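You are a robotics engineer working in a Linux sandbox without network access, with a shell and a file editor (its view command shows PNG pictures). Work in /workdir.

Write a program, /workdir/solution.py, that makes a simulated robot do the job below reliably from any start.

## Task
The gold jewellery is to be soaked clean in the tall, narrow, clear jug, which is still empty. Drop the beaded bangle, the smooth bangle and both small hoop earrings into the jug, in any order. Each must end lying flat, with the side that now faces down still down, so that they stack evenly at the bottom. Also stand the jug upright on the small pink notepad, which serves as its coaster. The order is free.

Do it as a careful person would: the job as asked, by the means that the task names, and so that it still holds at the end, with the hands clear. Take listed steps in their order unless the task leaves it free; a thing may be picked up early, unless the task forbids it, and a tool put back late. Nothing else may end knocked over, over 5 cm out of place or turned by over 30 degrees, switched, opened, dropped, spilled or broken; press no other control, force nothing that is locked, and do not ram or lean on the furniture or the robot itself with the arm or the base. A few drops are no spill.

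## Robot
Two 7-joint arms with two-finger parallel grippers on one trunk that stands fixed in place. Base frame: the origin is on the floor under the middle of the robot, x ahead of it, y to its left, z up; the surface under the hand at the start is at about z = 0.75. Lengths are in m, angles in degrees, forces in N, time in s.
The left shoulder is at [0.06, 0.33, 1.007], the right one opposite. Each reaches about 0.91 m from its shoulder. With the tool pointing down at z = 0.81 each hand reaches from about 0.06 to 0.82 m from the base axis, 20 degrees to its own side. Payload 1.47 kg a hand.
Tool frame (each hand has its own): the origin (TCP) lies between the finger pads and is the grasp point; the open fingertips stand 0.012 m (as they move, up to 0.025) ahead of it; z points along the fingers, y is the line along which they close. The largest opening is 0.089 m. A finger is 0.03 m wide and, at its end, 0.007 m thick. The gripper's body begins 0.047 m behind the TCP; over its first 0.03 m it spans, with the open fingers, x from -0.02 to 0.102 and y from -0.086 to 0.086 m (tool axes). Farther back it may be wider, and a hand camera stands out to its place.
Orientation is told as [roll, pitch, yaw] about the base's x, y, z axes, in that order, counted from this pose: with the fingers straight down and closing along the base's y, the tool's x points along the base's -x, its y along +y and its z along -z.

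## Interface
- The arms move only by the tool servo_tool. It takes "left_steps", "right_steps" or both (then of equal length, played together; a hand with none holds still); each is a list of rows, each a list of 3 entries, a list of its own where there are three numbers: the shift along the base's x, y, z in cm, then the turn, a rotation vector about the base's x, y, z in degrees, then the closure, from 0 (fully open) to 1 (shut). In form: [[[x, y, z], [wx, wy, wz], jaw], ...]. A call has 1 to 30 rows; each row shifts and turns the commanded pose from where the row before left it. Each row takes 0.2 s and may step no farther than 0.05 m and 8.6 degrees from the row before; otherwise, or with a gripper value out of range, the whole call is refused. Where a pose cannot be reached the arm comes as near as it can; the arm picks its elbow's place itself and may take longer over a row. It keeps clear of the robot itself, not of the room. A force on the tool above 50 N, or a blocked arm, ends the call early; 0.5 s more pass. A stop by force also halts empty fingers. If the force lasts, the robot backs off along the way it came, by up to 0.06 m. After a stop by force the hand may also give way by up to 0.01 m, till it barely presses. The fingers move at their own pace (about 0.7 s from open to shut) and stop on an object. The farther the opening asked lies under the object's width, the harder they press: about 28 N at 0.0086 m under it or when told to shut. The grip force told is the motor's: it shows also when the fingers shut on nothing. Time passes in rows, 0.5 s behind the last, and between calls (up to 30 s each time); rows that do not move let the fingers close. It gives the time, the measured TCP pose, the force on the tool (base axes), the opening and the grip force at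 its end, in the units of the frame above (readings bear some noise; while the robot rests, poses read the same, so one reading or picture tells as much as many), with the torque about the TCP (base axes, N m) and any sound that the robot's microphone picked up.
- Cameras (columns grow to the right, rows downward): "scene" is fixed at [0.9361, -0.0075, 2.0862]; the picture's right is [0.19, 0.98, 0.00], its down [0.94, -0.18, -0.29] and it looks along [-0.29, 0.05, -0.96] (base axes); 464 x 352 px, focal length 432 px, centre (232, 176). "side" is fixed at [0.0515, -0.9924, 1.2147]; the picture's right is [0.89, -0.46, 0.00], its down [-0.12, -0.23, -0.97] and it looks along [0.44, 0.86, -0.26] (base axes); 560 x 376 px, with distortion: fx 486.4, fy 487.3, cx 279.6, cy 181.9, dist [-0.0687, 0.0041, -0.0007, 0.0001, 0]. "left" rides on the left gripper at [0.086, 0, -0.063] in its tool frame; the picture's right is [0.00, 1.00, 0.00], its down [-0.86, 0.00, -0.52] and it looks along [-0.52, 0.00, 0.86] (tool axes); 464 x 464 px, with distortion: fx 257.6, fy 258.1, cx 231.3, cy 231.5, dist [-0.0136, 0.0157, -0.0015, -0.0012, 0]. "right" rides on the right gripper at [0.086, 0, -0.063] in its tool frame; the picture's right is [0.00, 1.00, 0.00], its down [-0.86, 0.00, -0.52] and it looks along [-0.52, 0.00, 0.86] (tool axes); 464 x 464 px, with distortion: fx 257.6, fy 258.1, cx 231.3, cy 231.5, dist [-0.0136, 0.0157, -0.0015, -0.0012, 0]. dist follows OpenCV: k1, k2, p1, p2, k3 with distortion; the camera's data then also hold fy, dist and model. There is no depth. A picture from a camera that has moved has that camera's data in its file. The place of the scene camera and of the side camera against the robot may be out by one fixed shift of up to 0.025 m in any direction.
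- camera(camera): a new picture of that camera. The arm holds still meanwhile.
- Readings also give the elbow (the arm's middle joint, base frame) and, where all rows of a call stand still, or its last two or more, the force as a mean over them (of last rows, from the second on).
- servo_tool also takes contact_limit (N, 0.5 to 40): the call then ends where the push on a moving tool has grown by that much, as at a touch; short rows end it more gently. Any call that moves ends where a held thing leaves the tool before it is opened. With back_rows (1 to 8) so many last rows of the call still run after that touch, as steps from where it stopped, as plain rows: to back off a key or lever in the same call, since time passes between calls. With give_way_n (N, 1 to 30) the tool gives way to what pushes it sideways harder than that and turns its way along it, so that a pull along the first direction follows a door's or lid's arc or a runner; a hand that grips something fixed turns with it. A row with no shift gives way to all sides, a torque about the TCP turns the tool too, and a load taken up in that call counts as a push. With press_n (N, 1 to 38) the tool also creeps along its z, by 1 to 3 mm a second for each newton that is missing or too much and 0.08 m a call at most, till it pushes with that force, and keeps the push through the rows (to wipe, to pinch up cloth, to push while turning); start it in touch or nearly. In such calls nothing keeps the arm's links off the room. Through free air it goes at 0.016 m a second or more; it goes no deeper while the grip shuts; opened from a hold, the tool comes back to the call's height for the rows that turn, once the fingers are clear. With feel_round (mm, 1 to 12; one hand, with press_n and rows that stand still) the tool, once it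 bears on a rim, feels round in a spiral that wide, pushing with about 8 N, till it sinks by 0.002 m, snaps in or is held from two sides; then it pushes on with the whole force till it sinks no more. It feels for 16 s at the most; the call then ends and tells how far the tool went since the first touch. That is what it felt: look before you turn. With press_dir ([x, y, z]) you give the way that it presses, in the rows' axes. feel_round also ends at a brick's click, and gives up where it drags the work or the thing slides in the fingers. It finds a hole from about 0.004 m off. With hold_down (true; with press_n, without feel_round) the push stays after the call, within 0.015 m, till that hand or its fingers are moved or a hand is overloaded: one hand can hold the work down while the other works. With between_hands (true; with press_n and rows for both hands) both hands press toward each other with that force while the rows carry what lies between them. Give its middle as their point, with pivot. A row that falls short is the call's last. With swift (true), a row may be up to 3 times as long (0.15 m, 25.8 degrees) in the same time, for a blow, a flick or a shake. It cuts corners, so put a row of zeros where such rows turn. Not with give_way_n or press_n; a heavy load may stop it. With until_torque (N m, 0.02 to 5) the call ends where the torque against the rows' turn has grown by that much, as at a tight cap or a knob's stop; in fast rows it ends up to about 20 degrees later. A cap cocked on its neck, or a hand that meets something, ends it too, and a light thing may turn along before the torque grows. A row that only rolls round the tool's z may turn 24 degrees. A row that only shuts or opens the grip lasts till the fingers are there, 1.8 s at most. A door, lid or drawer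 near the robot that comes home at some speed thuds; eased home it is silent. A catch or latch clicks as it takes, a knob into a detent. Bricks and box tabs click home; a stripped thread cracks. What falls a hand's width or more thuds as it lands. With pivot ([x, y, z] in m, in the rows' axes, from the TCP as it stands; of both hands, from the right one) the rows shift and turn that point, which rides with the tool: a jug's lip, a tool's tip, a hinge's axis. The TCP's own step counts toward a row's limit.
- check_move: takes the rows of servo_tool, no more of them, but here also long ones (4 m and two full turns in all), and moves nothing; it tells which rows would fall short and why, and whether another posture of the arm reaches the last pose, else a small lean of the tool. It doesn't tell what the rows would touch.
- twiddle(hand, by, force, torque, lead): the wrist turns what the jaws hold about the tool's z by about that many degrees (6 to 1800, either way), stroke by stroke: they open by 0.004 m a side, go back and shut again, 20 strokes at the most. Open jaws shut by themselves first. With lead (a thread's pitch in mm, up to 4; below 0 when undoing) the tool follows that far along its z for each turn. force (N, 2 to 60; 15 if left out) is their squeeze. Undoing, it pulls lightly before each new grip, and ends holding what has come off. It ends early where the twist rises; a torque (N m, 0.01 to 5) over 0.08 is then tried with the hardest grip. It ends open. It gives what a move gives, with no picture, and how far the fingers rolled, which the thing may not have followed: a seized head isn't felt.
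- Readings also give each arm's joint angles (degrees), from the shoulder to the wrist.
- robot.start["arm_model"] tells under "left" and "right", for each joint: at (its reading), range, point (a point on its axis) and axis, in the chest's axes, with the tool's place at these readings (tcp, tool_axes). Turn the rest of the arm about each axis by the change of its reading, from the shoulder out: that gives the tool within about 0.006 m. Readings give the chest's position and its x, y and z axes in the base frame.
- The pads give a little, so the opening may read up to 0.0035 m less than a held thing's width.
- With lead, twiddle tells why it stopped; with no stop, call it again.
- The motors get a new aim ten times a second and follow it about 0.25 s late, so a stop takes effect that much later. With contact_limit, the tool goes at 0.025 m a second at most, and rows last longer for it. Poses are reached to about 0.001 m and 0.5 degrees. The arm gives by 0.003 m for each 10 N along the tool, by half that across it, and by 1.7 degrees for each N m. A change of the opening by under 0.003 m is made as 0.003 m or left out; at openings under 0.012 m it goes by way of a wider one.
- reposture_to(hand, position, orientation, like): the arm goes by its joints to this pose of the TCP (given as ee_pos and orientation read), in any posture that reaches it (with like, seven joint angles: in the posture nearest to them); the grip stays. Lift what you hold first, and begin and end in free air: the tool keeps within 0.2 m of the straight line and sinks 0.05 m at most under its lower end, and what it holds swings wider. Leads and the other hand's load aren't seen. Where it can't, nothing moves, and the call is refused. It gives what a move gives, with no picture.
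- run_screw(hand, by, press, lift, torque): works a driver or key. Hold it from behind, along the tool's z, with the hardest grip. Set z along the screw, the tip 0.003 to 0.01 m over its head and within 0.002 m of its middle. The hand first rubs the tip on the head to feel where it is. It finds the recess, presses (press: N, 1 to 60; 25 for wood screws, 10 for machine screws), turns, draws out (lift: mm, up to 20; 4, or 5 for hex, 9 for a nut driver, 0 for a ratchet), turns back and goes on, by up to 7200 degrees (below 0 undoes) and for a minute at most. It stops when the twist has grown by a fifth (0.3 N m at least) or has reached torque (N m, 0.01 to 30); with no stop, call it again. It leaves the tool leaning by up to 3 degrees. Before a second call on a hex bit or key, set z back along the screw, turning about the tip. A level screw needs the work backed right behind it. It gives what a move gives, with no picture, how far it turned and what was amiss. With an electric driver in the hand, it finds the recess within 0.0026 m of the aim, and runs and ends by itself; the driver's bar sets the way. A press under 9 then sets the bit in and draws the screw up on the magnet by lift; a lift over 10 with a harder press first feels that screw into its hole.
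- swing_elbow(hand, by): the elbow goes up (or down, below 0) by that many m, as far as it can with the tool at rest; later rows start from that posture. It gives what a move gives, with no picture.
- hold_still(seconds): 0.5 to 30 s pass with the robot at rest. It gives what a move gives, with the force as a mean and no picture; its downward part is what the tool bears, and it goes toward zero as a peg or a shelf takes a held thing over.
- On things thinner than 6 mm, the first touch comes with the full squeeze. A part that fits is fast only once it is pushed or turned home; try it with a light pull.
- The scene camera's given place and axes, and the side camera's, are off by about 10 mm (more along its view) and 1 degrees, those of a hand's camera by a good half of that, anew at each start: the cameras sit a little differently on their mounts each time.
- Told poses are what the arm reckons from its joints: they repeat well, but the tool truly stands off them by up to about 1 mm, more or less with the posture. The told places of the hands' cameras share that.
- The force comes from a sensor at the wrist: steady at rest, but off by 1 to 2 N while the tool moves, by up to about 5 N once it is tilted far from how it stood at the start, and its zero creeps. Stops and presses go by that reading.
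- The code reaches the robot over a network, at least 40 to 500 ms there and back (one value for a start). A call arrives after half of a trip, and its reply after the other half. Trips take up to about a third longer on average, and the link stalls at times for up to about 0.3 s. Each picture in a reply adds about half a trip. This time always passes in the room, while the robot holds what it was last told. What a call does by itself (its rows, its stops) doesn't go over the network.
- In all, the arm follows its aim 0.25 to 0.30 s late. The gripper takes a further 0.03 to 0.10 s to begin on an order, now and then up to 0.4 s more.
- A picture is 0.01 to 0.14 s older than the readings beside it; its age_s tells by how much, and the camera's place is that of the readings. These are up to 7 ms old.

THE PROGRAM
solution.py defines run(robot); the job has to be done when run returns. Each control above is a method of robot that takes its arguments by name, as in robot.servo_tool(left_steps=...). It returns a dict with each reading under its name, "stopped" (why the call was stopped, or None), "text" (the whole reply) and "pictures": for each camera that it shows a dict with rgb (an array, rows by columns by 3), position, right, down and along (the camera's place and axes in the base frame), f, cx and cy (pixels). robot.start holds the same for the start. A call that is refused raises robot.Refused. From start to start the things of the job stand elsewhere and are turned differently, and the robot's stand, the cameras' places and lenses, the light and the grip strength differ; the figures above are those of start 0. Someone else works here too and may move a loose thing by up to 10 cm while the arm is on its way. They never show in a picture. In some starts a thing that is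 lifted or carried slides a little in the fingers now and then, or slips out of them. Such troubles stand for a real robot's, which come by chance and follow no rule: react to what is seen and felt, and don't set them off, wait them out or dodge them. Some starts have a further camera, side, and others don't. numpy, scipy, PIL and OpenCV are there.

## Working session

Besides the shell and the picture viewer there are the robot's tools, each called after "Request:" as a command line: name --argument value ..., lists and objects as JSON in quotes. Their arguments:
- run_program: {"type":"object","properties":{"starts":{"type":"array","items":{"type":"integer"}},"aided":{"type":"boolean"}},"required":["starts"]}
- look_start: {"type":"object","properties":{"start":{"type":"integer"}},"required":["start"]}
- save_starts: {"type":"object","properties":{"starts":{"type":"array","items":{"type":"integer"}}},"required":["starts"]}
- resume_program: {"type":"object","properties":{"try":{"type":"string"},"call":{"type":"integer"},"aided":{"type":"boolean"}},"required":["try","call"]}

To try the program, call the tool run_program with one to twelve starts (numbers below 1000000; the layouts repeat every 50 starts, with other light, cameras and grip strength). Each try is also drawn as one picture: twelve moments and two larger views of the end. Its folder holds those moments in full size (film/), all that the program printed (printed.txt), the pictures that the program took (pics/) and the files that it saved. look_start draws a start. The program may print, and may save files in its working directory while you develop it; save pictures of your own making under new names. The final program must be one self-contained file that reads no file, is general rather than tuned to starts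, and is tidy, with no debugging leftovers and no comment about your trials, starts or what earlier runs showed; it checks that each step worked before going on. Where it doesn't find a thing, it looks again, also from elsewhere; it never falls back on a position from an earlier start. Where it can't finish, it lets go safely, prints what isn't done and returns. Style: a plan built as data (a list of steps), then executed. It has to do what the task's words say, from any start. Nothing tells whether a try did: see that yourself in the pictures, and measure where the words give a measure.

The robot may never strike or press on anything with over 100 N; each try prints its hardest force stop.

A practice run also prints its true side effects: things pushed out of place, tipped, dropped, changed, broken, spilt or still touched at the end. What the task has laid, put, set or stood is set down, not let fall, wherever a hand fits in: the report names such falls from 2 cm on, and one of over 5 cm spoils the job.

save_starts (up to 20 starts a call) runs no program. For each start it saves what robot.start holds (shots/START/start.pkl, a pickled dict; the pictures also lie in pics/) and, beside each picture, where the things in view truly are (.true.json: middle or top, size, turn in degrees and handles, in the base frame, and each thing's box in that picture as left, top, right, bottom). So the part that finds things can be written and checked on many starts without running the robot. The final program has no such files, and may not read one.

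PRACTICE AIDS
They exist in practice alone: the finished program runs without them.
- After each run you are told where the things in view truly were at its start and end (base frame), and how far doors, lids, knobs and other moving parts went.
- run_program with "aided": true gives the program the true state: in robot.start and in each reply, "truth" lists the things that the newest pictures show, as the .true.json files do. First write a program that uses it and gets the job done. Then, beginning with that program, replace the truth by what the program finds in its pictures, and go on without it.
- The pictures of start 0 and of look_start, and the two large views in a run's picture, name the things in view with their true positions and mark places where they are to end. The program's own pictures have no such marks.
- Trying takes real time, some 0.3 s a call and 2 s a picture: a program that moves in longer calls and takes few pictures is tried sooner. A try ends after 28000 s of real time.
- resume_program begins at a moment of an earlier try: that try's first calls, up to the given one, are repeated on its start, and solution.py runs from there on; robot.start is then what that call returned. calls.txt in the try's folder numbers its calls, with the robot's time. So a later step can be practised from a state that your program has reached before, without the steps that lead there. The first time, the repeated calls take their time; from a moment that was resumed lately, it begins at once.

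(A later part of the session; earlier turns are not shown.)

```bash
cd /workdir && wc -l src/*.py && cat build.sh && cat src/a_base.py
```

```text
  235 src/a_base.py
  392 src/b_vision.py
  715 src/c_task.py
 1342 total
#!/bin/bash
cd /workdir; cat src/a_base.py src/b_vision.py src/c_task.py "$@" > solution.py; python3 -c "import ast;ast.parse(open('solution.py').read())" && wc -l solution.py
"""Drop two hoop earrings and two bangles flat into a jug, then stand the jug on a notepad.

The left arm carries the jewellery and the right arm carries the jug. Everything is found in
the pictures of the two hand cameras, whose mounts are calibrated on the way.
Lengths are in metres, angles in degrees and forces in newtons.
"""
import itertools
from dataclasses import dataclass, field

import cv2
import numpy as np
from scipy import ndimage
from scipy.optimize import least_squares
from scipy.spatial.transform import Rotation

TABLE = 0.75
UP = np.array([0.0, 0.0, 1.0])

# The robot.
OPEN = 0.0889
TOOL_DOWN = np.diag([-1.0, 1.0, -1.0])
CAMERA_AT = np.array([0.086, 0.0, -0.063])
WRIST_BEHIND, WRIST_ASIDE, WRIST_REACH = 0.247, 0.076, 0.642
ELBOW_OUT = {'left': 0.34, 'right': 0.55}
CLEAR_Z = 1.06


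class StepFailed(Exception):
    """A step did not work; it may be tried again after a new look."""


# ---------------------------------------------------------------- geometry

def heading(angle):
    return np.array([np.cos(np.radians(angle)), np.sin(np.radians(angle)), 0.0])


def bearing(vector):
    return float(np.degrees(np.arctan2(vector[1], vector[0])))


def wrap(angle):
    return (angle + 180.0) % 360.0 - 180.0


def apart(a, b):
    """Distance as seen from above."""
    return float(np.hypot(a[0] - b[0], a[1] - b[1]))


def at_height(point, z):
    return np.array([point[0], point[1], z])


def turn(vector):
    """Rotation matrix of a rotation vector in degrees."""
    return cv2.Rodrigues(np.radians(np.asarray(vector, float)))[0]


def turn_between(start, end):
    return Rotation.from_matrix(end @ start.T).as_rotvec(degrees=True)


def tool_axes(side, lean=0.0, toward=None):
    """Fingers down with the camera out to the bearing `side`, then leant toward a bearing."""
    toward = side if toward is None else toward
    return turn(lean * heading(toward - 90)) @ turn(side * UP) @ np.diag([1.0, -1.0, -1.0])


def tip_ahead(opening):
    """How far the fingertips stand ahead of the TCP; the fingers swing on links."""
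    swing = 0.0355 - (OPEN - opening) / 2
    return float(np.sqrt(0.055 ** 2 - swing ** 2)) - 0.030


# ---------------------------------------------------------------- arms

class Arm:
    """One arm: its kinematics, its readings and its moves."""

    def __init__(self, robot, readings, name):
        self.robot, self.readings, self.name = robot, readings, name
        self.outward = 1 if name == 'left' else -1
        model = robot.start['arm_model'][name]
        self.chest = np.array(robot.start['chest position'], float)
        self.joints_at = np.array(model['at'])
        self.points = np.array(model['point'])
        self.axes = np.array([np.divide(axis, np.linalg.norm(axis)) for axis in model['axis']])
        self.tcp = np.array(model['tcp'])
        self.tool = Rotation.from_matrix(np.array(model['tool_axes']).T).as_matrix()
        self.low, self.high = np.array(model['range']).T + [[6], [-6]]
        self.low[3] = 30
        self.shoulder = self.points[0] + self.chest
        self.opening = OPEN

    def read(self, key):
        return np.array(self.readings[f'{self.name}_{key}'], float)

    @property
    def position(self):
        return self.read('ee_pos')

    @property
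    def orientation(self):
        return Rotation.from_euler('xyz', self.read('orientation'), degrees=True).as_matrix() @ TOOL_DOWN

    @property
    def width(self):
        return float(self.read('grip_width'))

    def bearing_of(self, point):
        return bearing(np.asarray(point)[:2] - self.shoulder[:2])

    def chain(self, joints):
        """Tool position and axes, and each joint's point and axis, at these joint angles."""
        rotation, shift, points, axes = np.eye(3), self.chest, [], []
        for point, axis, angle in zip(self.points, self.axes, joints - self.joints_at):
            points.append(rotation @ point + shift)
            axes.append(rotation @ axis)
            rotation = rotation @ turn(axis * angle)
            shift = points[-1] - rotation @ point
        return rotation @ self.tcp + shift, rotation @ self.tool, np.array(points), np.array(axes)

    def posture(self, position, axes):
        """Joint angles for a pose, with the elbow up and tucked in, or None if out of reach."""
        to_shoulder = (self.shoulder - position) @ axes
        if np.hypot(np.hypot(*to_shoulder[:2]) - WRIST_ASIDE, to_shoulder[2] + WRIST_BEHIND) > WRIST_REACH:
            return None
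        azimuth = self.bearing_of(position)
        roll = wrap(bearing(axes[:, 1]) + 90 - azimuth)
        joints = np.array([-azimuth * self.outward, 10, 0, 100, 0, 70, roll * self.outward])
        joints = np.clip(joints, self.low, self.high)
        for tucked in (False, True):
            for _ in range(30):
                reached, held, points, spins = self.chain(joints)
                elbow_over = points[3, 1] * self.outward - ELBOW_OUT[self.name]
                error = np.r_[position - reached, 0.2 * np.radians(turn_between(held, axes)),
                              -elbow_over if tucked else -0.2 * np.radians(joints[2])]
                if np.abs(error).max() < 3e-4:
                    break
                slopes = np.zeros((7, 7))
                slopes[:3], slopes[3:6] = np.cross(spins, reached - points).T, 0.2 * spins.T
                if tucked:
                    slopes[6, :3] = np.cross(spins[:3], points[3] - points[:3])[:, 1] * self.outward
                else:
                    slopes[6, 2] = 0.2
                step = np.degrees(np.linalg.solve(slopes.T @ slopes + 1e-5 * np.eye(7), slopes.T @ error))
                joints = np.clip(joints + step / max(1, np.abs(step).max() / 25), self.low, self.high)
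            else:
                return None
            if np.linalg.norm(points[4] - self.shoulder) > WRIST_REACH:
                return None
            if elbow_over < 1e-3:
                return joints
        return None

    def reaches(self, axes, *positions):
        return all(self.posture(position, axes) is not None for position in positions)

    def above(self, position, axes, z):
        """The place at a height over a position, drawn toward the shoulder as far as reach demands."""
        inward = -heading(self.bearing_of(position))
        places = (at_height(position + back * inward, z) for back in np.arange(0, 0.11, 0.02))
        return next((place for place in places if self.reaches(axes, place)), None)

    def call(self, control, **arguments):
        """Use one of the robot's controls and keep its readings."""
        try:
            reply = control(**arguments)
        except self.robot.Refused as refusal:
            raise StepFailed(f'a call for the {self.name} arm was refused: {refusal}') from None
        self.readings.update(reply)
        return reply

    def play(self, rows, **options):
        """Run (shift, turn) rows at the present opening; gives the reason of a stop, if any."""
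        closure = float(np.clip(1 - self.opening / OPEN, 0, 1))
        steps = [[(100 * shift).tolist(), spin.tolist(), closure] for shift, spin in rows]
        for first in range(0, len(steps), 30):
            stop = self.call(self.robot.servo_tool, **{f'{self.name}_steps': steps[first:first + 30]}, **options)['stopped']
            if stop:
                return stop
        return None

    def rows_through(self, poses, pace, spin_pace=8.0):
        rows, (position, axes) = [], (self.position, self.orientation)
        for next_position, next_axes in poses:
            shift, spin = next_position - position, turn_between(axes, next_axes)
            count = int(np.ceil(max(np.linalg.norm(shift) / pace, np.linalg.norm(spin) / spin_pace, 1)))
            rows += [(shift / count, spin / count)] * count
            position, axes = next_position, next_axes
        return rows

    def follow(self, poses, pace=0.04):
        """Go in straight lines through poses."""
        stop = self.play(self.rows_through(poses, pace))
        if stop or np.linalg.norm(self.position - poses[-1][0]) > 0.012:
            raise StepFailed(f'the {self.name} arm fell short: {stop or "out of reach"}')

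    def go(self, position, axes=None, pace=0.04):
        self.follow([(position, self.orientation if axes is None else axes)], pace)

    def feel_along(self, poses, limit, pace=0.005):
        """Go slowly through poses; tells whether the force on the tool changed on the way."""
        return self.play(self.rows_through(poses, pace, 4.0), contact_limit=limit) is not None

    def feel_to(self, position, limit, pace=0.004):
        return self.feel_along([(position, self.orientation)], limit, pace)

    def rise(self, z=CLEAR_Z):
        if self.position[2] < z - 0.005:
            self.play(self.rows_through([(at_height(self.position, z), self.orientation)], 0.04))

    def swing(self, position, axes):
        """Go by the joints to a pose in free air."""
        joints = self.posture(position, axes)
        if joints is None:
            raise StepFailed(f'the {self.name} arm cannot reach {np.round(position, 2)}')
        angles = Rotation.from_matrix(axes @ TOOL_DOWN).as_euler('xyz', degrees=True)
        stop = self.call(self.robot.reposture_to, hand=self.name, position=position.tolist(),
                         orientation=angles.tolist(), like=joints.tolist())['stopped']
        if stop:
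            raise StepFailed(f'the {self.name} arm fell short: {stop}')

    def jaws(self, opening):
        """Set the opening and give the width that is reached."""
        self.opening = opening
        self.play([(np.zeros(3), np.zeros(3))])
        return self.width

    def load(self):
        """The downward force on the tool at rest."""
        self.call(self.robot.hold_still, seconds=0.5)
        return -float(self.read('contact_force')[2])
```

```bash
cd /workdir && cat src/b_vision.py
```

```text
# ---------------------------------------------------------------- things

@dataclass(frozen=True)
class Ring:
    """A kind of jewellery: the radius of its middle line, its outer radius and its thickness."""
    name: str
    radius: float
    outer: float
    thick: float


EARRING = Ring('hoop earring', 0.0157, 0.0180, 0.0046)
SMOOTH = Ring('smooth bangle', 0.0307, 0.0340, 0.0066)
BEADED = Ring('beaded bangle', 0.0326, 0.0385, 0.0108)

RIM_Z = TABLE + 0.21
RIM_RADIUS = 0.048
JUG_FLOOR = TABLE + 0.008
PAD_HALF = (0.061, 0.042)
PAD_Z = TABLE + 0.009


@dataclass(eq=False)
class Thing:
    """A thing as seen. It faces the way of an earring's gap, the jug's handle or the pad's length."""
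    kind: object
    centre: np.ndarray
    facing: float = 0.0
    quality: float = 1.0
    sightings: list = field(default_factory=list)


# ---------------------------------------------------------------- pictures

class View:
    """A hand camera's picture, with the colour maps that things are found in."""

    def __init__(self, picture, mount):
        self.picture, self.mount = picture, mount
        self.told_axes = np.column_stack([picture[key] for key in ('right', 'down', 'along')])
        rgb = cv2.GaussianBlur(np.asarray(picture['rgb'], np.float32), (0, 0), 0.6)
        self.light = rgb.mean(axis=2)
        plain = np.ptp(rgb, axis=2) < 0.2 * self.light
        white = rgb[plain & (self.light >= np.percentile(self.light[plain], 60))]
        self.white = float(np.median(white))
        red, green, blue = (rgb / np.median(white, axis=0)).transpose(2, 0, 1)
        self.gold = (np.minimum(red, green) - blue) / (green + blue + 0.15)
        self.lilac = (np.minimum(red, blue) - green) / (green + 0.15)
        self.tint = (red - blue) / (red + blue + 0.15)

    def pose(self, mount=None):
        mount = self.mount if mount is None else mount
        return self.picture['position'] + self.told_axes @ mount[:3], self.told_axes @ turn(mount[3:])

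    def ray(self, points, mount=None):
        position, axes = self.pose(mount)
        local = (points - position) @ axes
        return local[..., :2] / np.maximum(local[..., 2:], 1e-3)

    def pixel_size(self, point):
        return float(np.linalg.norm(point - self.pose()[0]) / self.picture['f'])

    def sample(self, image, points):
        """The image's values at an array (rows, columns, 3) of places; NaN outside the picture."""
        lens = self.picture
        x, y = np.clip(self.ray(points), -2, 2).transpose(2, 0, 1)
        k1, k2, p1, p2, k3 = lens.get('dist', np.zeros(5))
        r2 = x * x + y * y
        radial = np.where(r2 < 2.5, 1 + r2 * (k1 + r2 * (k2 + r2 * k3)), 10)
        u = lens['cx'] + lens['f'] * (x * radial + 2 * p1 * x * y + p2 * (r2 + 2 * x * x))
        v = lens['cy'] + lens.get('fy', lens['f']) * (y * radial + p1 * (r2 + 2 * y * y) + 2 * p2 * x * y)
        return cv2.remap(image.astype(np.float32), u.astype(np.float32), v.astype(np.float32),
                         cv2.INTER_LINEAR, borderValue=np.nan)

    def dark_lines(self, point):
        """How much darker than its surroundings each line as thin as the jug's rim is."""
        size = 2 * int(0.005 / self.pixel_size(point)) + 3
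        around = cv2.morphologyEx(self.light, cv2.MORPH_CLOSE, np.ones((size, size), np.uint8))
        return (around - self.light) / (around + 0.25 * self.white)


def level_grid(centre, half, cell):
    """A square of level places round a centre: rows run along x, columns along y."""
    steps = np.arange(-round(half / cell), round(half / cell) + 1) * cell
    return centre + np.stack(np.meshgrid(steps, steps, [0.0], indexing='ij'), -1)[:, :, 0]


def polar_patch(half, cell):
    """Distance and bearing of each cell of a square patch from its middle."""
    patch = level_grid(np.zeros(3), half, cell)
    return np.hypot(patch[..., 0], patch[..., 1]), np.degrees(np.arctan2(patch[..., 1], patch[..., 0]))


def contrast(image, inside, outside):
    """At every cell, the image's mean under one mask less its mean under another."""
    return cv2.filter2D(np.nan_to_num(image), -1, (inside / inside.sum() - outside / outside.sum()).astype(np.float32))


def peaks(score, least, spacing, count):
    cells = np.argwhere((score >= least) & (score == ndimage.maximum_filter(score, spacing)))
    return sorted(map(tuple, cells), key=lambda cell: -score[cell])[:count]


ANGLES = np.arange(0.0, 360.0, 5.0)
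SPOKES = np.array([heading(angle) for angle in ANGLES])


def fit_outline(view, image, outline, guess, reaches, least):
    """Fit an outline, given as a function of its parameters, to a ridge in an image.

    Gives the parameters and, at each of the outline's points, the ridge's strength and width;
    the strength is zero where no ridge lies on the outline.
    """
    guess = np.array(guess, float)
    for reach in reaches:
        points = outline(guess)
        steps = np.linspace(-reach, reach, 41)
        profile = view.sample(image, points[:, None] + steps[None, :, None] * SPOKES[:, None])
        profile = np.nan_to_num(profile - np.percentile(profile, 15, axis=1, keepdims=True))
        strength = profile.max(axis=1)
        weight = np.clip(profile / (strength[:, None] + 1e-6) - 0.3, 0, 0.3) / 0.3
        seen = (strength > least) & (weight[:, [0, -1]].max(axis=1) < 0.9)
        if seen.sum() < 12:
            return guess, np.zeros(len(ANGLES)), np.zeros(len(ANGLES))
        ridge = points + SPOKES * (weight @ steps / (weight.sum(axis=1) + 1e-6))[:, None]
        eye = view.pose()[0]

        def misses(parameters):
            model = outline(parameters)
            on_level = eye + (ridge - eye) * ((model[:, 2] - eye[2]) / (ridge[:, 2] - eye[2]))[:, None]
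            return np.sum((on_level - model) * SPOKES, axis=1)

        slack = max(0.0005, 0.4 * view.pixel_size(points[0]))
        guess = least_squares(lambda p: np.r_[misses(p)[seen] / slack, (p - guess) / 100], guess, loss='cauchy', x_scale='jac').x
    on_outline = seen & (np.abs(misses(guess)) < 3 * slack)
    return guess, strength * on_outline, weight.sum(axis=1) * (steps[1] - steps[0])


def gap_of(view, points):
    """The bearing of the stretch of a ring that shows the least gold."""
    gold = np.nan_to_num(view.sample(view.gold, points[None])[0], nan=1.0)
    smooth = ndimage.uniform_filter1d(np.minimum(gold, np.percentile(gold, 35)), 13, mode='wrap')
    return bearing(np.maximum(smooth.min() + 0.3 * np.ptp(smooth) - smooth, 0) @ SPOKES)


def fit_ring(view, kind, centre, crowded=False):
    """The ring of about this size that lies near a place, or None. A crowded one may be partly hidden."""
    reach = kind.outer - kind.radius + 0.002 + 1.5 * view.pixel_size(centre)
    (x, y, radius), strength, width = fit_outline(
        view, view.gold, lambda p: at_height(p, centre[2]) + p[2] * SPOKES,
        [*centre[:2], kind.radius], [reach + 0.002, reach, reach], 0.025)
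    share = np.mean(strength > 0)
    if share < (0.55 if kind is EARRING or crowded else 0.7) or abs(radius / kind.radius - 1) > 0.16:
        return None
    centre = np.array([x, y, centre[2]])
    if kind is EARRING:
        return Thing(kind, centre, gap_of(view, centre + radius * SPOKES), share)
    outer = radius + np.median(width[strength > 0]) / 2
    return Thing(BEADED if outer > (SMOOTH.outer + BEADED.outer) / 2 else SMOOTH, centre, 0.0, share)


def find_rings(view, around, half, floor=TABLE):
    """The pieces of jewellery that lie within a square."""
    found, cell = [], 0.002
    for kind in (BEADED, EARRING):
        grid = level_grid(at_height(around, floor + kind.thick / 2), half + kind.outer + 0.01, cell)
        distance = np.abs(polar_patch(kind.outer + 0.01, cell)[0] - kind.radius + 0.0005)
        score = contrast(np.clip(view.sample(view.gold, grid), -0.03, 0.12),
                         distance < 0.003, (distance > 0.006) & (distance < 0.011))
        for place in peaks(score, 0.012, 9, 8):
            ring = fit_ring(view, kind, grid[place])
            if ring and ring.kind is not kind:
                ring = fit_ring(view, ring.kind, at_height(ring.centre, floor + ring.kind.thick / 2))
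            if ring and all(apart(ring.centre, other.centre) > 0.008 for other in found):
                hole = ring.centre + 0.4 * ring.kind.radius * SPOKES[None]
                if np.median(view.sample(view.light, hole)) > 0.4 * view.white:
                    found.append(ring)
    return found


def post_side(view, earring):
    """Which end of an earring's gap bears the post: above zero for the counter-clockwise one."""
    out, across = heading(earring.facing), heading(earring.facing + 90)
    places = (earring.centre + np.linspace(-0.005, 0.005, 11)[:, None, None] * across
              + np.linspace(0.007, 0.020, 27)[None, :, None] * out)
    profile = view.sample(view.gold - 0.3 * view.light / view.white, places)
    wire = (profile[:, 6:-6] - np.maximum(profile[:, :-12], profile[:, 12:])).max(axis=1)
    return float(np.nan_to_num(wire[7:].mean() - wire[:4].mean()))


def fit_held(view, kind, centre, hinge):
    """The centre of a ring in the fingers and how much flatter or rounder than a level ring it looks; or None."""
    def outline(p):
        return at_height(p, centre[2]) + kind.radius * SPOKES @ turn(p[2] * hinge).T

    reach = kind.outer - kind.radius + 0.004
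    (x, y, tilt), strength, _ = fit_outline(view, view.gold, outline, [*centre[:2], 0], [reach + 0.003, reach, reach], 0.05)
    if np.mean(strength > 0) < 0.4:
        return None
    sight = (view.pose()[0] - centre) / np.linalg.norm(view.pose()[0] - centre)
    return np.array([x, y, centre[2]]), abs(sight @ turn(tilt * hinge) @ UP - sight @ UP)


def gold_area(view, jug):
    """How much of the jug's floor shows gold, in square metres."""
    cell = 0.001
    gold = view.sample(view.gold, level_grid(at_height(jug.centre, JUG_FLOOR + 0.005), 0.056, cell))
    gold = np.nan_to_num(gold[polar_patch(0.056, cell)[0] < 0.056])
    return float(np.sum(gold > np.percentile(gold, 25) + 0.06)) * cell ** 2


def bead_pattern(view, centre):
    """How strongly the beads show along the line that the smooth bangle covers when it lies on them."""
    places = centre + np.linspace(0.029, 0.033, 5)[:, None, None] * SPOKES
    light = np.nan_to_num(view.sample(view.light, places)).mean(axis=0)
    return float(np.abs(np.fft.rfft(light))[16:20].max() / (light.sum() + 1e-6))


def rim_outline(centre, handle, size=1.0):
    """The rim is round but for the spout, which lies opposite the handle."""
    radius = RIM_RADIUS + 0.0125 * np.exp(-(wrap(ANGLES - handle - 180) / 19.5) ** 2)
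    return centre + size * radius[:, None] * SPOKES


def rim_share(view, outline, strength, fewest):
    """How much of a rim was seen, out of the part that lies before something bright enough to show it."""
    behind = np.nan_to_num(view.sample(cv2.dilate(view.light, np.ones((5, 5))), outline[None])[0])
    return np.mean(strength > 0) / max(fewest, np.mean((strength > 0) | (behind > 0.5 * view.white)))


def fit_rim(view, jug):
    """The middle of the jug's rim as seen past the fingers, or None if it is not where it was."""
    (x, y, size), strength, _ = fit_outline(
        view, view.dark_lines(jug.centre), lambda p: rim_outline(at_height(p, RIM_Z), jug.facing, p[2]),
        [*jug.centre[:2], 1], [0.006, 0.004], 0.12)
    centre = np.array([x, y, RIM_Z])
    share = rim_share(view, rim_outline(centre, jug.facing, size), strength, 0.4)
    return centre if share > 0.38 and apart(centre, jug.centre) < 0.006 and abs(size - 1) < 0.07 else None


def find_jug(view, around, half, least=0.6, z=RIM_Z):
    """The jug whose rim is centred within a square, or None. It has no facing if its spout is hidden."""
    cell = 0.002
    grid = level_grid(at_height(around, z), half + 0.06, cell)
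    lines = view.dark_lines(at_height(around, z))
    off = np.abs(polar_patch(0.06, cell)[0] - RIM_RADIUS)
    score = contrast(np.minimum(view.sample(lines, grid), 0.3), off < 0.0025, (off > 0.005) & (off < 0.009))
    found = []
    for place in peaks(score, 0.03, 9, 4):
        (x, y, size), strength, _ = fit_outline(
            view, lines, lambda p: at_height(p, z) + p[2] * RIM_RADIUS * SPOKES,
            [*grid[place][:2], 1], [0.007, 0.005], 0.12)
        if np.mean(strength > 0) < 0.5 * least or abs(size - 1) > 0.14:
            continue
        outlines = np.array([rim_outline(np.array([x, y, z]), handle, size) for handle in ANGLES])
        handle = ANGLES[np.nansum(np.minimum(view.sample(lines, outlines), 0.3), axis=1).argmax()]
        (x, y, size, handle), strength, _ = fit_outline(
            view, lines, lambda p: rim_outline(at_height(p, z), p[3], p[2]), [x, y, size, handle], [0.005, 0.005], 0.12)
        centre = np.array([x, y, z])
        spout_seen = np.mean(strength[np.abs(wrap(ANGLES - handle - 180)) < 22] > 0) > 0.6
        found.append(Thing('jug', centre, wrap(handle) if spout_seen else None,
                           rim_share(view, rim_outline(centre, handle, size), strength, 0.8)))
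    return max((jug for jug in found if jug.quality > least), key=lambda jug: jug.quality, default=None)


def find_pad(view, around, half):
    """The pink notepad, if it lies within a square and is in full view; else None."""
    lines = view.dark_lines(at_height(around, PAD_Z))

    def bands(cell, facing):
        distance, angles = polar_patch(0.09, cell)
        angles = np.radians(angles - facing)
        along, across = distance * np.cos(angles), distance * np.sin(angles)
        out = np.maximum(np.abs(along) - PAD_HALF[0], np.abs(across) - PAD_HALF[1])
        sides = np.where(np.abs(along) - PAD_HALF[0] >= out, along > 0, 2 + (across > 0))
        return out, sides

    def search(centre, reach, cell, facings, count):
        grid = level_grid(at_height(centre, PAD_Z), reach + 0.09, cell)
        lilac, dark = np.clip(view.sample(view.lilac, grid), 0, 0.12), np.minimum(view.sample(lines, grid), 0.12)
        outs = [bands(cell, facing)[0] for facing in facings]
        scores = np.array([contrast(lilac, (out < 0) & (out > -0.012), (out > 0) & (out < 0.012))
                           + 0.3 * contrast(dark, np.abs(out - 0.002) < 0.004, out < -0.004) for out in outs])
        return [(grid[place], facings[scores[:, place[0], place[1]].argmax()])
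                for place in peaks(scores.max(axis=0), 0.012, 15, count)]

    found = []
    for rough, rough_facing in search(around, half, 0.005, np.arange(0, 180, 12), 3):
        for centre, facing in search(rough, 0.008, 0.002, rough_facing + np.arange(-8, 9, 2), 1):
            grid = level_grid(centre, 0.09, 0.002)
            lilac, dark, light = (view.sample(image, grid) for image in (view.lilac, lines, view.light))
            out, sides = bands(0.002, facing)
            cover, edge, beyond = out < -0.006, np.abs(out + 0.008) < 0.004, np.abs(out - 0.01) < 0.004
            steps = [np.median(lilac[edge & side]) - np.median(lilac[beyond & side])
                     + 0.3 * np.percentile(dark[(np.abs(out) < 0.006) & side], 80)
                     for side in (sides == number for number in range(4))]
            colour = np.percentile(lilac[cover], 70) - np.median(lilac[beyond])
            even = np.percentile(light[cover], 12) / np.percentile(light[cover], 88)
            if np.min(steps) > 0.015 and colour > 0.015 and even > 0.7 and np.median(light[beyond]) > 0.45 * view.white:
                found.append(Thing('pad', centre, float(facing), min(steps) + colour))
    return max(found, key=lambda pad: pad.quality, default=None)


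def pinkness(view, pad):
    """How much more of the notepad's colour shows at its place than round it, also through the jug."""
    lilac = view.sample(view.lilac, level_grid(pad.centre, 0.14, 0.002))
    return float(np.percentile(np.nan_to_num(lilac[polar_patch(0.14, 0.002)[0] < 0.045]), 85) - np.median(np.nan_to_num(lilac)))


class FreeSpace:
    """Room that is known to be empty, because bare table was seen through it."""

    CELL = 0.004
    GRID = level_grid(np.array([0.60, 0.05, TABLE]), 0.52, CELL)

    def __init__(self):
        self.sights = []

    def add(self, view):
        slopes = sum(np.hypot(*np.gradient(view.sample(cv2.GaussianBlur(image, (0, 0), 1), self.GRID))) ** 2
                     for image in (np.log(view.light + 0.1 * view.white), 2 * view.gold, 2 * view.tint, 2 * view.lilac))
        smooth = (slopes < 0.03 ** 2) & (view.sample(view.light, self.GRID) > 0.42 * view.white)
        regions = ndimage.label(ndimage.binary_opening(smooth & (view.sample(view.gold, self.GRID) < 0.05)))[0]
        self.sights.append((view.pose()[0], (np.bincount(regions.ravel())[regions] > 1500) & (regions > 0)))

    def intrusion(self, harmless):
        """A function that tells how deep points lie in unknown room.

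        Discs (centre, radius) and the strip between the robot and the table count as bare.
        """
        breadths = np.any([bare for _, bare in self.sights], axis=0).sum(axis=1)
        near_edge = np.flatnonzero(breadths[:breadths.argmax()] < 0.4 * breadths.max()).max(initial=0)
        clear = np.zeros(self.GRID.shape[:2], bool)
        clear[:near_edge + 3] = True
        for centre, radius in harmless:
            clear |= np.linalg.norm(self.GRID[..., :2] - centre[:2], axis=2) < radius
        depths = [(eye, self.CELL * ndimage.distance_transform_edt(~(bare | clear))) for eye, bare in self.sights]

        def depth_of(points):
            least = np.full(points.shape[:-1], 0.06)
            for eye, depth in depths:
                share = np.maximum((eye[2] - points[..., 2]) / (eye[2] - TABLE), 0.05)
                on_table = eye[:2] + (points[..., :2] - eye[:2]) / share[..., None]
                cells = np.moveaxis((on_table - self.GRID[0, 0, :2]) / self.CELL, -1, 0)
                least = np.minimum(least, share * ndimage.map_coordinates(depth, cells, order=1, mode='nearest'))
            return least

        return depth_of


class Cameras:
    """The two hand cameras. Things seen from several places tell how the cameras really sit."""

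    MOUNT_PLAY = np.array([0.004, 0.004, 0.007, 0.6, 0.6, 0.6])

    def __init__(self):
        self.mounts = {'left': np.zeros(6), 'right': np.zeros(6)}
        self.landmarks = []

    def look(self, arm):
        reply = arm.call(arm.robot.camera, camera=arm.name)
        return View(reply['pictures'][arm.name], self.mounts[arm.name])

    def record(self, thing, view, seen):
        """Add a sighting of a thing that has not moved."""
        if thing not in self.landmarks:
            self.landmarks.append(thing)
        thing.sightings.append((view, view.ray(seen.centre)))

    def calibrate(self):
        """Solve for both mounts and for the places of all things that were seen more than once."""
        things = [thing for thing in self.landmarks if len(thing.sightings) > 1]

        def misses(unknown):
            mounts = {id(mount): unknown[6 * k:6 * k + 6] * self.MOUNT_PLAY for k, mount in enumerate(self.mounts.values())}
            rows = []
            for thing, place in zip(things, unknown[12:].reshape(-1, 2)):
                point = at_height(place / 1000, thing.centre[2])
                for view, ray in thing.sightings:
                    noise = 0.0015 + 0.0004 / np.linalg.norm(point - view.picture['position'])
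                    miss = (view.ray(point, mounts[id(view.mount)]) - ray) / noise
                    rows.append(miss / (1 + miss @ miss / 9) ** 0.25)
            return np.concatenate([unknown[:12], *rows])

        guess = [mount / self.MOUNT_PLAY for mount in self.mounts.values()] + [1000 * thing.centre[:2] for thing in things]
        solved = least_squares(misses, np.concatenate(guess), ftol=1e-4).x
        for k, mount in enumerate(self.mounts.values()):
            mount[:] = solved[6 * k:6 * k + 6] * self.MOUNT_PLAY
        for thing, place in zip(things, solved[12:].reshape(-1, 2)):
            thing.centre = at_height(place / 1000, thing.centre[2])
```

```bash
cd /workdir && sed -n 1,380p src/c_task.py
```

```text
# ---------------------------------------------------------------- planning

@dataclass(eq=False)
class Pick:
    """A way to take a piece: the hand, its axes and its opening."""
    arm: Arm
    axes: np.ndarray
    opening: float

    def ground(self, piece):
        """Where the TCP stands when the open fingertips are on the table round the piece."""
        slope = self.axes[2, 0]
        if slope < 0.01:
            return at_height(piece.centre, TABLE + tip_ahead(self.opening))
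        # A leaning finger reaches the piece only with its low corner.
        corner = np.array([-0.015, 0, tip_ahead(self.opening)])
        short = min(0.008, piece.kind.thick / 4 * (1 / slope - slope)) - 0.002
        return at_height(piece.centre - short * heading(bearing(self.axes[:, 0])), TABLE) - self.axes @ corner

    def hover(self, piece):
        return self.arm.above(self.ground(piece), self.axes, CARRY_Z)


CARRY_Z = 1.025
EARRING_ASIDE = 0.022
JUG_LIFT = 0.028
HANDLE_GRIP = np.array([0.076, 0.0, 0.143])


def hand_points(opening):
    """Points on the outside of the fingertips and of the rest of the hand, in the tool's frame."""
    half = opening / 2
    tips = [(x, side * (half + y), tip_ahead(opening) - 0.002)
            for x in (-0.015, 0, 0.015) for y in (0, 0.008) for side in (-1, 1)]
    links = [(x, side * (half + y), z) for x in (-0.025, 0.025) for y, z in ((0.025, -0.015), (0.048, -0.05)) for side in (-1, 1)]
    camera = [(x, y, -0.047) for x in (0.07, 0.11) for y in (-0.03, 0.03)]
    barrel = [(*0.06 * spoke[:2], z) for spoke in SPOKES[::9] for z in (-0.085, -0.17)]
    return np.array(tips), np.array(links + camera + barrel)


def jug_clearance(points, jug):
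    """The least gap between points and the jug with its spout and handle."""
    points = points[points[:, 2] < RIM_Z + 0.015, :2]
    if jug.facing is None:
        return np.linalg.norm(points - jug.centre[:2], axis=1).min() - 0.115
    handle = jug.centre + 0.085 * heading(jug.facing)
    return min(np.linalg.norm(points - jug.centre[:2], axis=1).min() - 0.064,
               np.linalg.norm(points - handle[:2], axis=1).min() - 0.03)


def arm_clears_jug(arm, position, axes, jug):
    """Whether the arm reaches a pose with its forearm and wrist clear of the jug's rim."""
    joints = arm.posture(position, axes)
    if joints is None:
        return False
    _, _, points, spins = arm.chain(joints)
    links = np.vstack([np.linspace(points[3], points[4], 8), np.linspace(points[4], points[6], 4),
                       points[4] + 0.04 * spins[5], points[4] - 0.04 * spins[5]])
    aside = np.linalg.norm(links[:, :2] - jug.centre[:2], axis=1) - 0.06
    return np.hypot(np.maximum(aside, 0), np.maximum(links[:, 2] - RIM_Z, 0)).min() > 0.066


def jug_path(start, facing, end, spin, grip, axes, leg=0.15):
    """Hand poses that take the jug from a place to another and turn it about its own axis."""
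    poses = []
    for share in np.linspace(0, 1, 2 + max(int(abs(spin) / 20), int(apart(start, end) / leg))):
        rotation = turn((facing + share * spin) * UP)
        poses.append((at_height(start + share * (end - start), TABLE) + rotation @ grip, rotation @ axes))
    return poses


def playable(arm, poses):
    """Whether the arm can follow poses without its wrist going straight or its roll past the stop."""
    last = None
    for position, axes in poses:
        joints = arm.posture(position, axes)
        if joints is None or (abs(joints[5]) < 14 and abs(joints[4]) < 35) or abs(joints[6]) > 155:
            return False
        if last is not None and np.abs(joints - last).max() > 70:
            return False
        last = joints
    return True


def plan_pinch(arm, jug, spot, facing):
    """Poses that carry the jug by a pinch of its rim, clear of the handle and the spout; or None."""
    spin = wrap(facing - jug.facing)
    for lean, where, turned in itertools.product((0, 15, -15), (90, -90, 70, -70, 110, -110, 50, -50), (90, -90)):
        for way in (spin, spin - 360 * np.sign(spin)) if abs(spin) > 100 else (spin,):
            grip = RIM_RADIUS * heading(where) + (RIM_Z - TABLE + 0.017) * UP
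            poses = jug_path(jug.centre, jug.facing, spot, way, grip, tool_axes(where + turned, lean), 0.1)
            above = [(position + 0.045 * UP, axes) for position, axes in (poses[0], poses[-1])]
            if playable(arm, above[:1] + poses + above[1:]):
                return poses
    return None


def plan_carry(arm, centre, facing, pad):
    """The lean of the hand at the handle and the turn of the jug on its way to the pad; or None."""
    for lean, askew in itertools.product((40, 32), (0, 25, 50, 75)):
        spin = wrap(arm.bearing_of(pad.centre) + 180 + askew - facing)
        if abs(spin) > 100:
            continue
        poses = jug_path(centre, facing, pad.centre, spin, HANDLE_GRIP + JUG_LIFT * UP, tool_axes(180, lean), 0.1)
        start, axes = poses[0]
        above = start + 0.08 * UP + 0.012 * heading(facing)
        if playable(arm, [(above, axes)] + poses) and arm.reaches(axes, start - JUG_LIFT * UP):
            return lean, spin
    return None


# ---------------------------------------------------------------- the job

PARKS = {'left': (np.array([0.47, 0.30, 1.25]), 0), 'right': (np.array([0.35, -0.48, 1.15]), -20)}

# Hand, place of its camera, side and lean of the tool.
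LOOKOUTS = [('left', (0.52, 0.04, 1.40), -15, 31), ('left', (0.50, 0.02, 1.20), -105, 12),
            ('left', (0.52, 0.30, 1.20), 80, 12), ('left', (0.23, 0.06, 1.30), -160, 12),
            ('right', (0.66, -0.10, 1.30), 10, 35), ('left', (0.62, 0.08, 1.20), -15, 42),
            ('right', (0.42, -0.22, 1.32), -70, 25), ('right', (0.70, -0.25, 1.25), -10, 35)]


class Job:
    """What is known about the table, and the actions and checks that the plan is made of."""

    def __init__(self, robot):
        readings = dict(robot.start)
        self.left, self.right = Arm(robot, readings, 'left'), Arm(robot, readings, 'right')
        self.cameras = Cameras()
        self.wanted = [EARRING, EARRING, BEADED, SMOOTH]
        self.pieces, self.jug, self.pad, self.free = [], None, None, FreeSpace()
        self.failed_picks = []
        self.gold, self.beads = 0.0, 0.0
        self.aimed = None  # The offset from the jug's axis at which the last piece was let go.
        self.landed = {}  # Where each kind of piece lies in the jug, counted from its axis and its handle.
        self.jug_floor = TABLE

    # Moving between jobs.

    def park(self, arm):
        position, side = PARKS[arm.name]
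        if np.linalg.norm(arm.position - position) > 0.02:
            arm.rise()
            arm.swing(position, tool_axes(side))

    def take_turn(self, arm):
        """Give the room over the table to one arm."""
        arm.rise()
        self.park(self.right if arm is self.left else self.left)

    def look_down(self, arm, target, height, aside=np.zeros(3)):
        """Take a picture of a place from as nearly above it as the arm reaches."""
        self.take_turn(arm)
        side = arm.bearing_of(target)
        for back in np.arange(0, 0.3, 0.04):
            axes = tool_axes(side, 31 + 0.7 * np.degrees(np.arctan2(back, height - target[2])))
            position = at_height(target + aside - back * heading(side), height) - axes @ CAMERA_AT
            if arm.reaches(axes, position):
                arm.swing(position, axes)
                return self.cameras.look(arm)
        raise StepFailed(f'the {arm.name} arm cannot look at {np.round(target, 2)}')

    # Finding things.

    def follow_up(self, known, seen, view, play):
        """Merge a sighting into a known thing, unless it lies too far from it to be the same."""
        if known is None or apart(known.centre, seen.centre) > play:
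            known = seen
        if not known.sightings:
            known.centre = seen.centre
        if seen.facing is not None and (known.facing is None or seen.quality >= known.quality - 0.1):
            known.facing = seen.facing
        if seen.quality > 0.6:
            self.cameras.record(known, view, seen)
        return known

    def take_in(self, view):
        """Note all that a wide picture shows."""
        eye = view.pose()[0]
        self.free.add(view)
        for ring in find_rings(view, [0.60, 0.05], 0.45):
            if apart(eye, ring.centre) < 1.3 * (eye[2] - TABLE):
                known = min((piece for piece in self.pieces if (piece.kind is EARRING) == (ring.kind is EARRING)),
                            key=lambda piece: apart(piece.centre, ring.centre), default=None)
                if self.follow_up(known, ring, view, 0.025) is ring:
                    self.pieces.append(ring)
        jug = find_jug(view, [0.58, -0.03], 0.40, 0.7, self.rim_z)
        if jug:
            self.jug = self.follow_up(self.jug, jug, view, 0.02)
        pad = find_pad(view, [0.72, -0.03], 0.32)
        if pad and (self.pad is None or pad.quality > self.pad.quality):
            self.pad = pad

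    @property
    def rim_z(self):
        return RIM_Z + self.jug_floor - TABLE

    def on_table(self, kind):
        """The pieces outside the jug that may be of a kind, the surest first."""
        pieces = [piece for piece in self.pieces if (piece.kind is EARRING) == (kind is EARRING)
                  and not (self.jug and apart(piece.centre, self.jug.centre) < 0.06)]
        count = sum((other is EARRING) == (kind is EARRING) for other in self.wanted)
        return sorted(pieces, key=lambda piece: -len(piece.sightings) - piece.quality)[:count]

    def pieces_left(self):
        return self.on_table(EARRING) + self.on_table(SMOOTH)

    def all_found(self):
        return bool(self.jug and self.pad) and len(self.pieces_left()) == len(self.wanted)

    def survey(self):
        """Look over the table afresh, from one place after another, till everything is found."""
        last_pad = self.pad
        self.pieces, self.jug, self.pad, self.free = [], None, None, FreeSpace()
        for count, (name, eye, side, lean) in enumerate(LOOKOUTS, 1):
            arm, axes = getattr(self, name), tool_axes(side, lean)
            self.take_turn(arm)
            arm.swing(np.array(eye) - axes @ CAMERA_AT, axes)
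            self.take_in(self.cameras.look(arm))
            if count >= 3:
                self.cameras.calibrate()
                hidden = last_pad and self.jug and apart(last_pad.centre, self.jug.centre) < 0.12
                if self.pad is None and hidden and count >= 5:
                    self.pad = last_pad
                if self.all_found():
                    break

    def inspect_jug(self, arm, may_move=True):
        """Measure the jug from above, trying other viewpoints if need be; gives the first good picture."""
        if self.jug is None:
            raise StepFailed('the jug was not found')
        view = None
        for aside in ((-0.01, 0, 0), (-0.07, 0, 0), (0, -0.06, 0), (0, 0.06, 0)):
            looked = self.look_down(arm, self.jug.centre, RIM_Z + 0.19, np.array(aside))
            seen = find_jug(looked, self.jug.centre, 0.12, z=self.rim_z)
            if seen is None:
                continue
            moved = apart(seen.centre, self.jug.centre) > 0.03
            self.jug = self.follow_up(self.jug, seen, looked, 0.015)
            self.cameras.calibrate()
            if moved and may_move:
                return self.inspect_jug(arm, False)
            view = None if moved else view or looked
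            if view and (seen.facing is not None or self.jug_floor > TABLE):
                break
        if view is None or self.jug.facing is None:
            raise StepFailed('the jug was not seen clearly from above')
        return view

    def flat_things(self):
        """Discs round the pieces and the pad, which lie low on the table."""
        discs = [(piece.centre, piece.kind.outer + 0.014) for piece in self.pieces]
        return discs + ([(self.pad.centre, 0.085)] if self.pad else [])

    # Bringing the jug within reach of both hands.

    def room_at_pieces(self, jug):
        """The gap between a jug and the left hand and wrist at each piece that is still on the table."""
        gaps = [1]
        for piece in self.pieces_left():
            inward, far = -heading(self.left.bearing_of(piece.centre)), apart(piece.centre, self.left.shoulder) > 0.62
            wrist = piece.centre + np.outer((0.08, 0.16, 0.24) if far else (0.08,), inward)
            gaps.append(min(jug_clearance(piece.centre[None], jug), jug_clearance(wrist, jug) + 0.025))
        return np.array(gaps)

    def jug_is_handy(self):
        jug = self.jug
        if not (jug and self.pad) or jug.facing is None:
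            return False
        if self.pieces_left() and not 0.35 < apart(jug.centre, self.left.shoulder) < 0.652:
            return False
        return self.room_at_pieces(jug).min() > 0.069 and plan_carry(self.right, jug.centre, jug.facing, self.pad) is not None

    def places_for_jug(self):
        """Bare places within the left hand's reach, with the handle toward the right hand; the best first."""
        depth_of = self.free.intrusion(self.flat_things() + [(self.jug.centre, 0.13)])
        places = []
        for spot in level_grid(np.array([0.52, -0.03, RIM_Z]), 0.2, 0.02).reshape(-1, 3):
            if not 0.42 < apart(spot, self.left.shoulder) < 0.64 or apart(spot, self.pad.centre) < 0.14:
                continue
            if depth_of(at_height(spot, TABLE) + 0.085 * SPOKES[::6]).max() > 0.012:
                continue
            way = np.linspace(self.jug.centre, spot, 8)
            crossing = sum(max(0, 0.06 + radius - min(apart(step, centre) for step in way))
                           for centre, radius in self.flat_things())
            cost = crossing + 0.1 * apart(spot, self.jug.centre) + 0.5 * max(0, 0.55 - apart(spot, self.right.shoulder))
            for askew in (20, 50, 0, 80):
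                place = Thing('jug', spot, wrap(self.right.bearing_of(spot) + 180 + askew))
                room = self.room_at_pieces(place)
                if room.min() > 0.04:
                    places.append((cost + np.maximum(0.15 - room, 0).sum() + (room.min() < 0.078) + 0.0003 * abs(askew - 20), place))
        return [place for _, place in sorted(places, key=lambda entry: entry[0])]

    def stage_jug(self):
        """Unless it stands well, set the jug where it can be filled and then taken by its handle."""
        if self.jug_is_handy():
            return
        if self.pad is None:
            raise StepFailed('the notepad was not found')
        self.inspect_jug(self.right)
        if self.jug_is_handy():
            return
        places = self.places_for_jug()
        for place in places[:24] + places[24::8]:
            outward = heading(place.facing)
            if all(plan_carry(self.right, place.centre + off * outward, place.facing, self.pad) for off in (-0.012, 0.012)):
                for arm in (self.right, self.left):
                    poses = plan_pinch(arm, self.jug, place.centre, place.facing)
                    if poses:
                        self.move_by_rim(arm, poses)
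                        self.jug = place
                        self.free.add(self.inspect_jug(arm))
                        return
        raise StepFailed('there is no way to move the jug to a free place')

    def move_by_rim(self, arm, poses):
        start, axes = poses[0]
        self.take_turn(arm)
        arm.swing(start + 0.045 * UP, axes)
        arm.jaws(0.045)
        if arm.feel_to(start - JUG_LIFT * UP, 4, 0.005):
            raise StepFailed('the fingers met something at the rim')
        unloaded = arm.load()
        try:
            if not 0.003 < arm.jaws(0) < 0.013:
                raise StepFailed('the rim was missed')
            arm.go(start, pace=0.01)
            if arm.load() - unloaded < 6.5 or arm.feel_along(poses[1:], 4.5):
                raise StepFailed('the jug slipped in the fingers')
        finally:
            arm.feel_to(at_height(arm.position, start[2] - JUG_LIFT - 0.006), 6, 0.003)
            arm.jaws(0.04)
            arm.rise(start[2] + 0.045)
        self.jug_floor = TABLE

    # Dropping the jewellery.

    def failures_at(self, piece):
        return [axes for place, axes in self.failed_picks if apart(place, piece.centre) < 0.015]

    def pick_cost(self, piece, pick, depth_of):
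        """How near a way of taking a piece brings the hand to other things; None if it will not do."""
        ground, lean = pick.ground(piece), np.degrees(np.arcsin(pick.axes[2, 0]))
        low, high = (ground + points @ pick.axes.T for points in hand_points(pick.opening))
        room = jug_clearance(np.vstack([low, high]), self.jug)
        if room < 0.008:
            return None
        on_gap = (piece.kind is EARRING) * max(0, abs(heading(piece.facing) @ pick.axes[:, 1]) - 0.6)
        on_table = low[low[:, 2] < TABLE + 0.013, :2]
        near = [np.linalg.norm(on_table - other.centre[:2], axis=1).min() - other.kind.outer
                for other in self.pieces if apart(other.centre, piece.centre) > 0.015]
        depths, failures = depth_of(high), self.failures_at(piece)
        return ((lean > 1) * (0.6 - 0.3 * len(failures)) + 0.004 * lean + (0.05 + 0.02 * lean) * on_gap
                + 0.00005 * abs(wrap(bearing(pick.axes[:, 0]) - pick.arm.bearing_of(piece.centre)))
                + 2 * max(0, 0.04 - room) + sum(10 * max(0, 0.008 - gap) + 0.5 * (gap < 0.001) for gap in near)
                + 2 * depth_of(low).sum() + 0.3 * depths.sum() + 8 * max(0, depths.max() - 0.02)
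                + 0.15 * sum(np.linalg.norm(turn_between(axes, pick.axes)) < 25 for axes in failures))

    def plan_pick(self, piece):
        """The way to take a piece that keeps the hand best clear of everything else, or None."""
        depth_of = self.free.intrusion(self.flat_things() + [(self.jug.centre, 0.075)])
        for arm in (self.left, self.right):
            picks = [Pick(arm, tool_axes(side, lean), min(OPEN, 2 * piece.kind.outer + 0.01))
                     for side, lean in itertools.product(range(0, 360, 10), (0, 6, 12, 22, 32, 42, 52))]
            costs = {pick: self.pick_cost(piece, pick, depth_of) for pick in picks}
            for pick in sorted((pick for pick in picks if costs[pick] is not None), key=costs.get):
                ground = pick.ground(piece)
                beyond = ground - 0.003 * UP + 0.008 * heading(arm.bearing_of(ground))
                if (arm_clears_jug(arm, beyond, pick.axes, self.jug) and arm.reaches(pick.axes, ground + 0.11 * UP)
                        and pick.hover(piece) is not None):
                    return pick
        return None

    def sight_piece(self, arm, piece):
        """Look at a piece again and make sure that it has not moved."""
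        view = self.cameras.look(arm)
        seen = fit_ring(view, piece.kind, piece.centre)
        if seen is None or apart(seen.centre, piece.centre) > 0.009:
            raise StepFailed(f'the {piece.kind.name} is no longer where it was')
```

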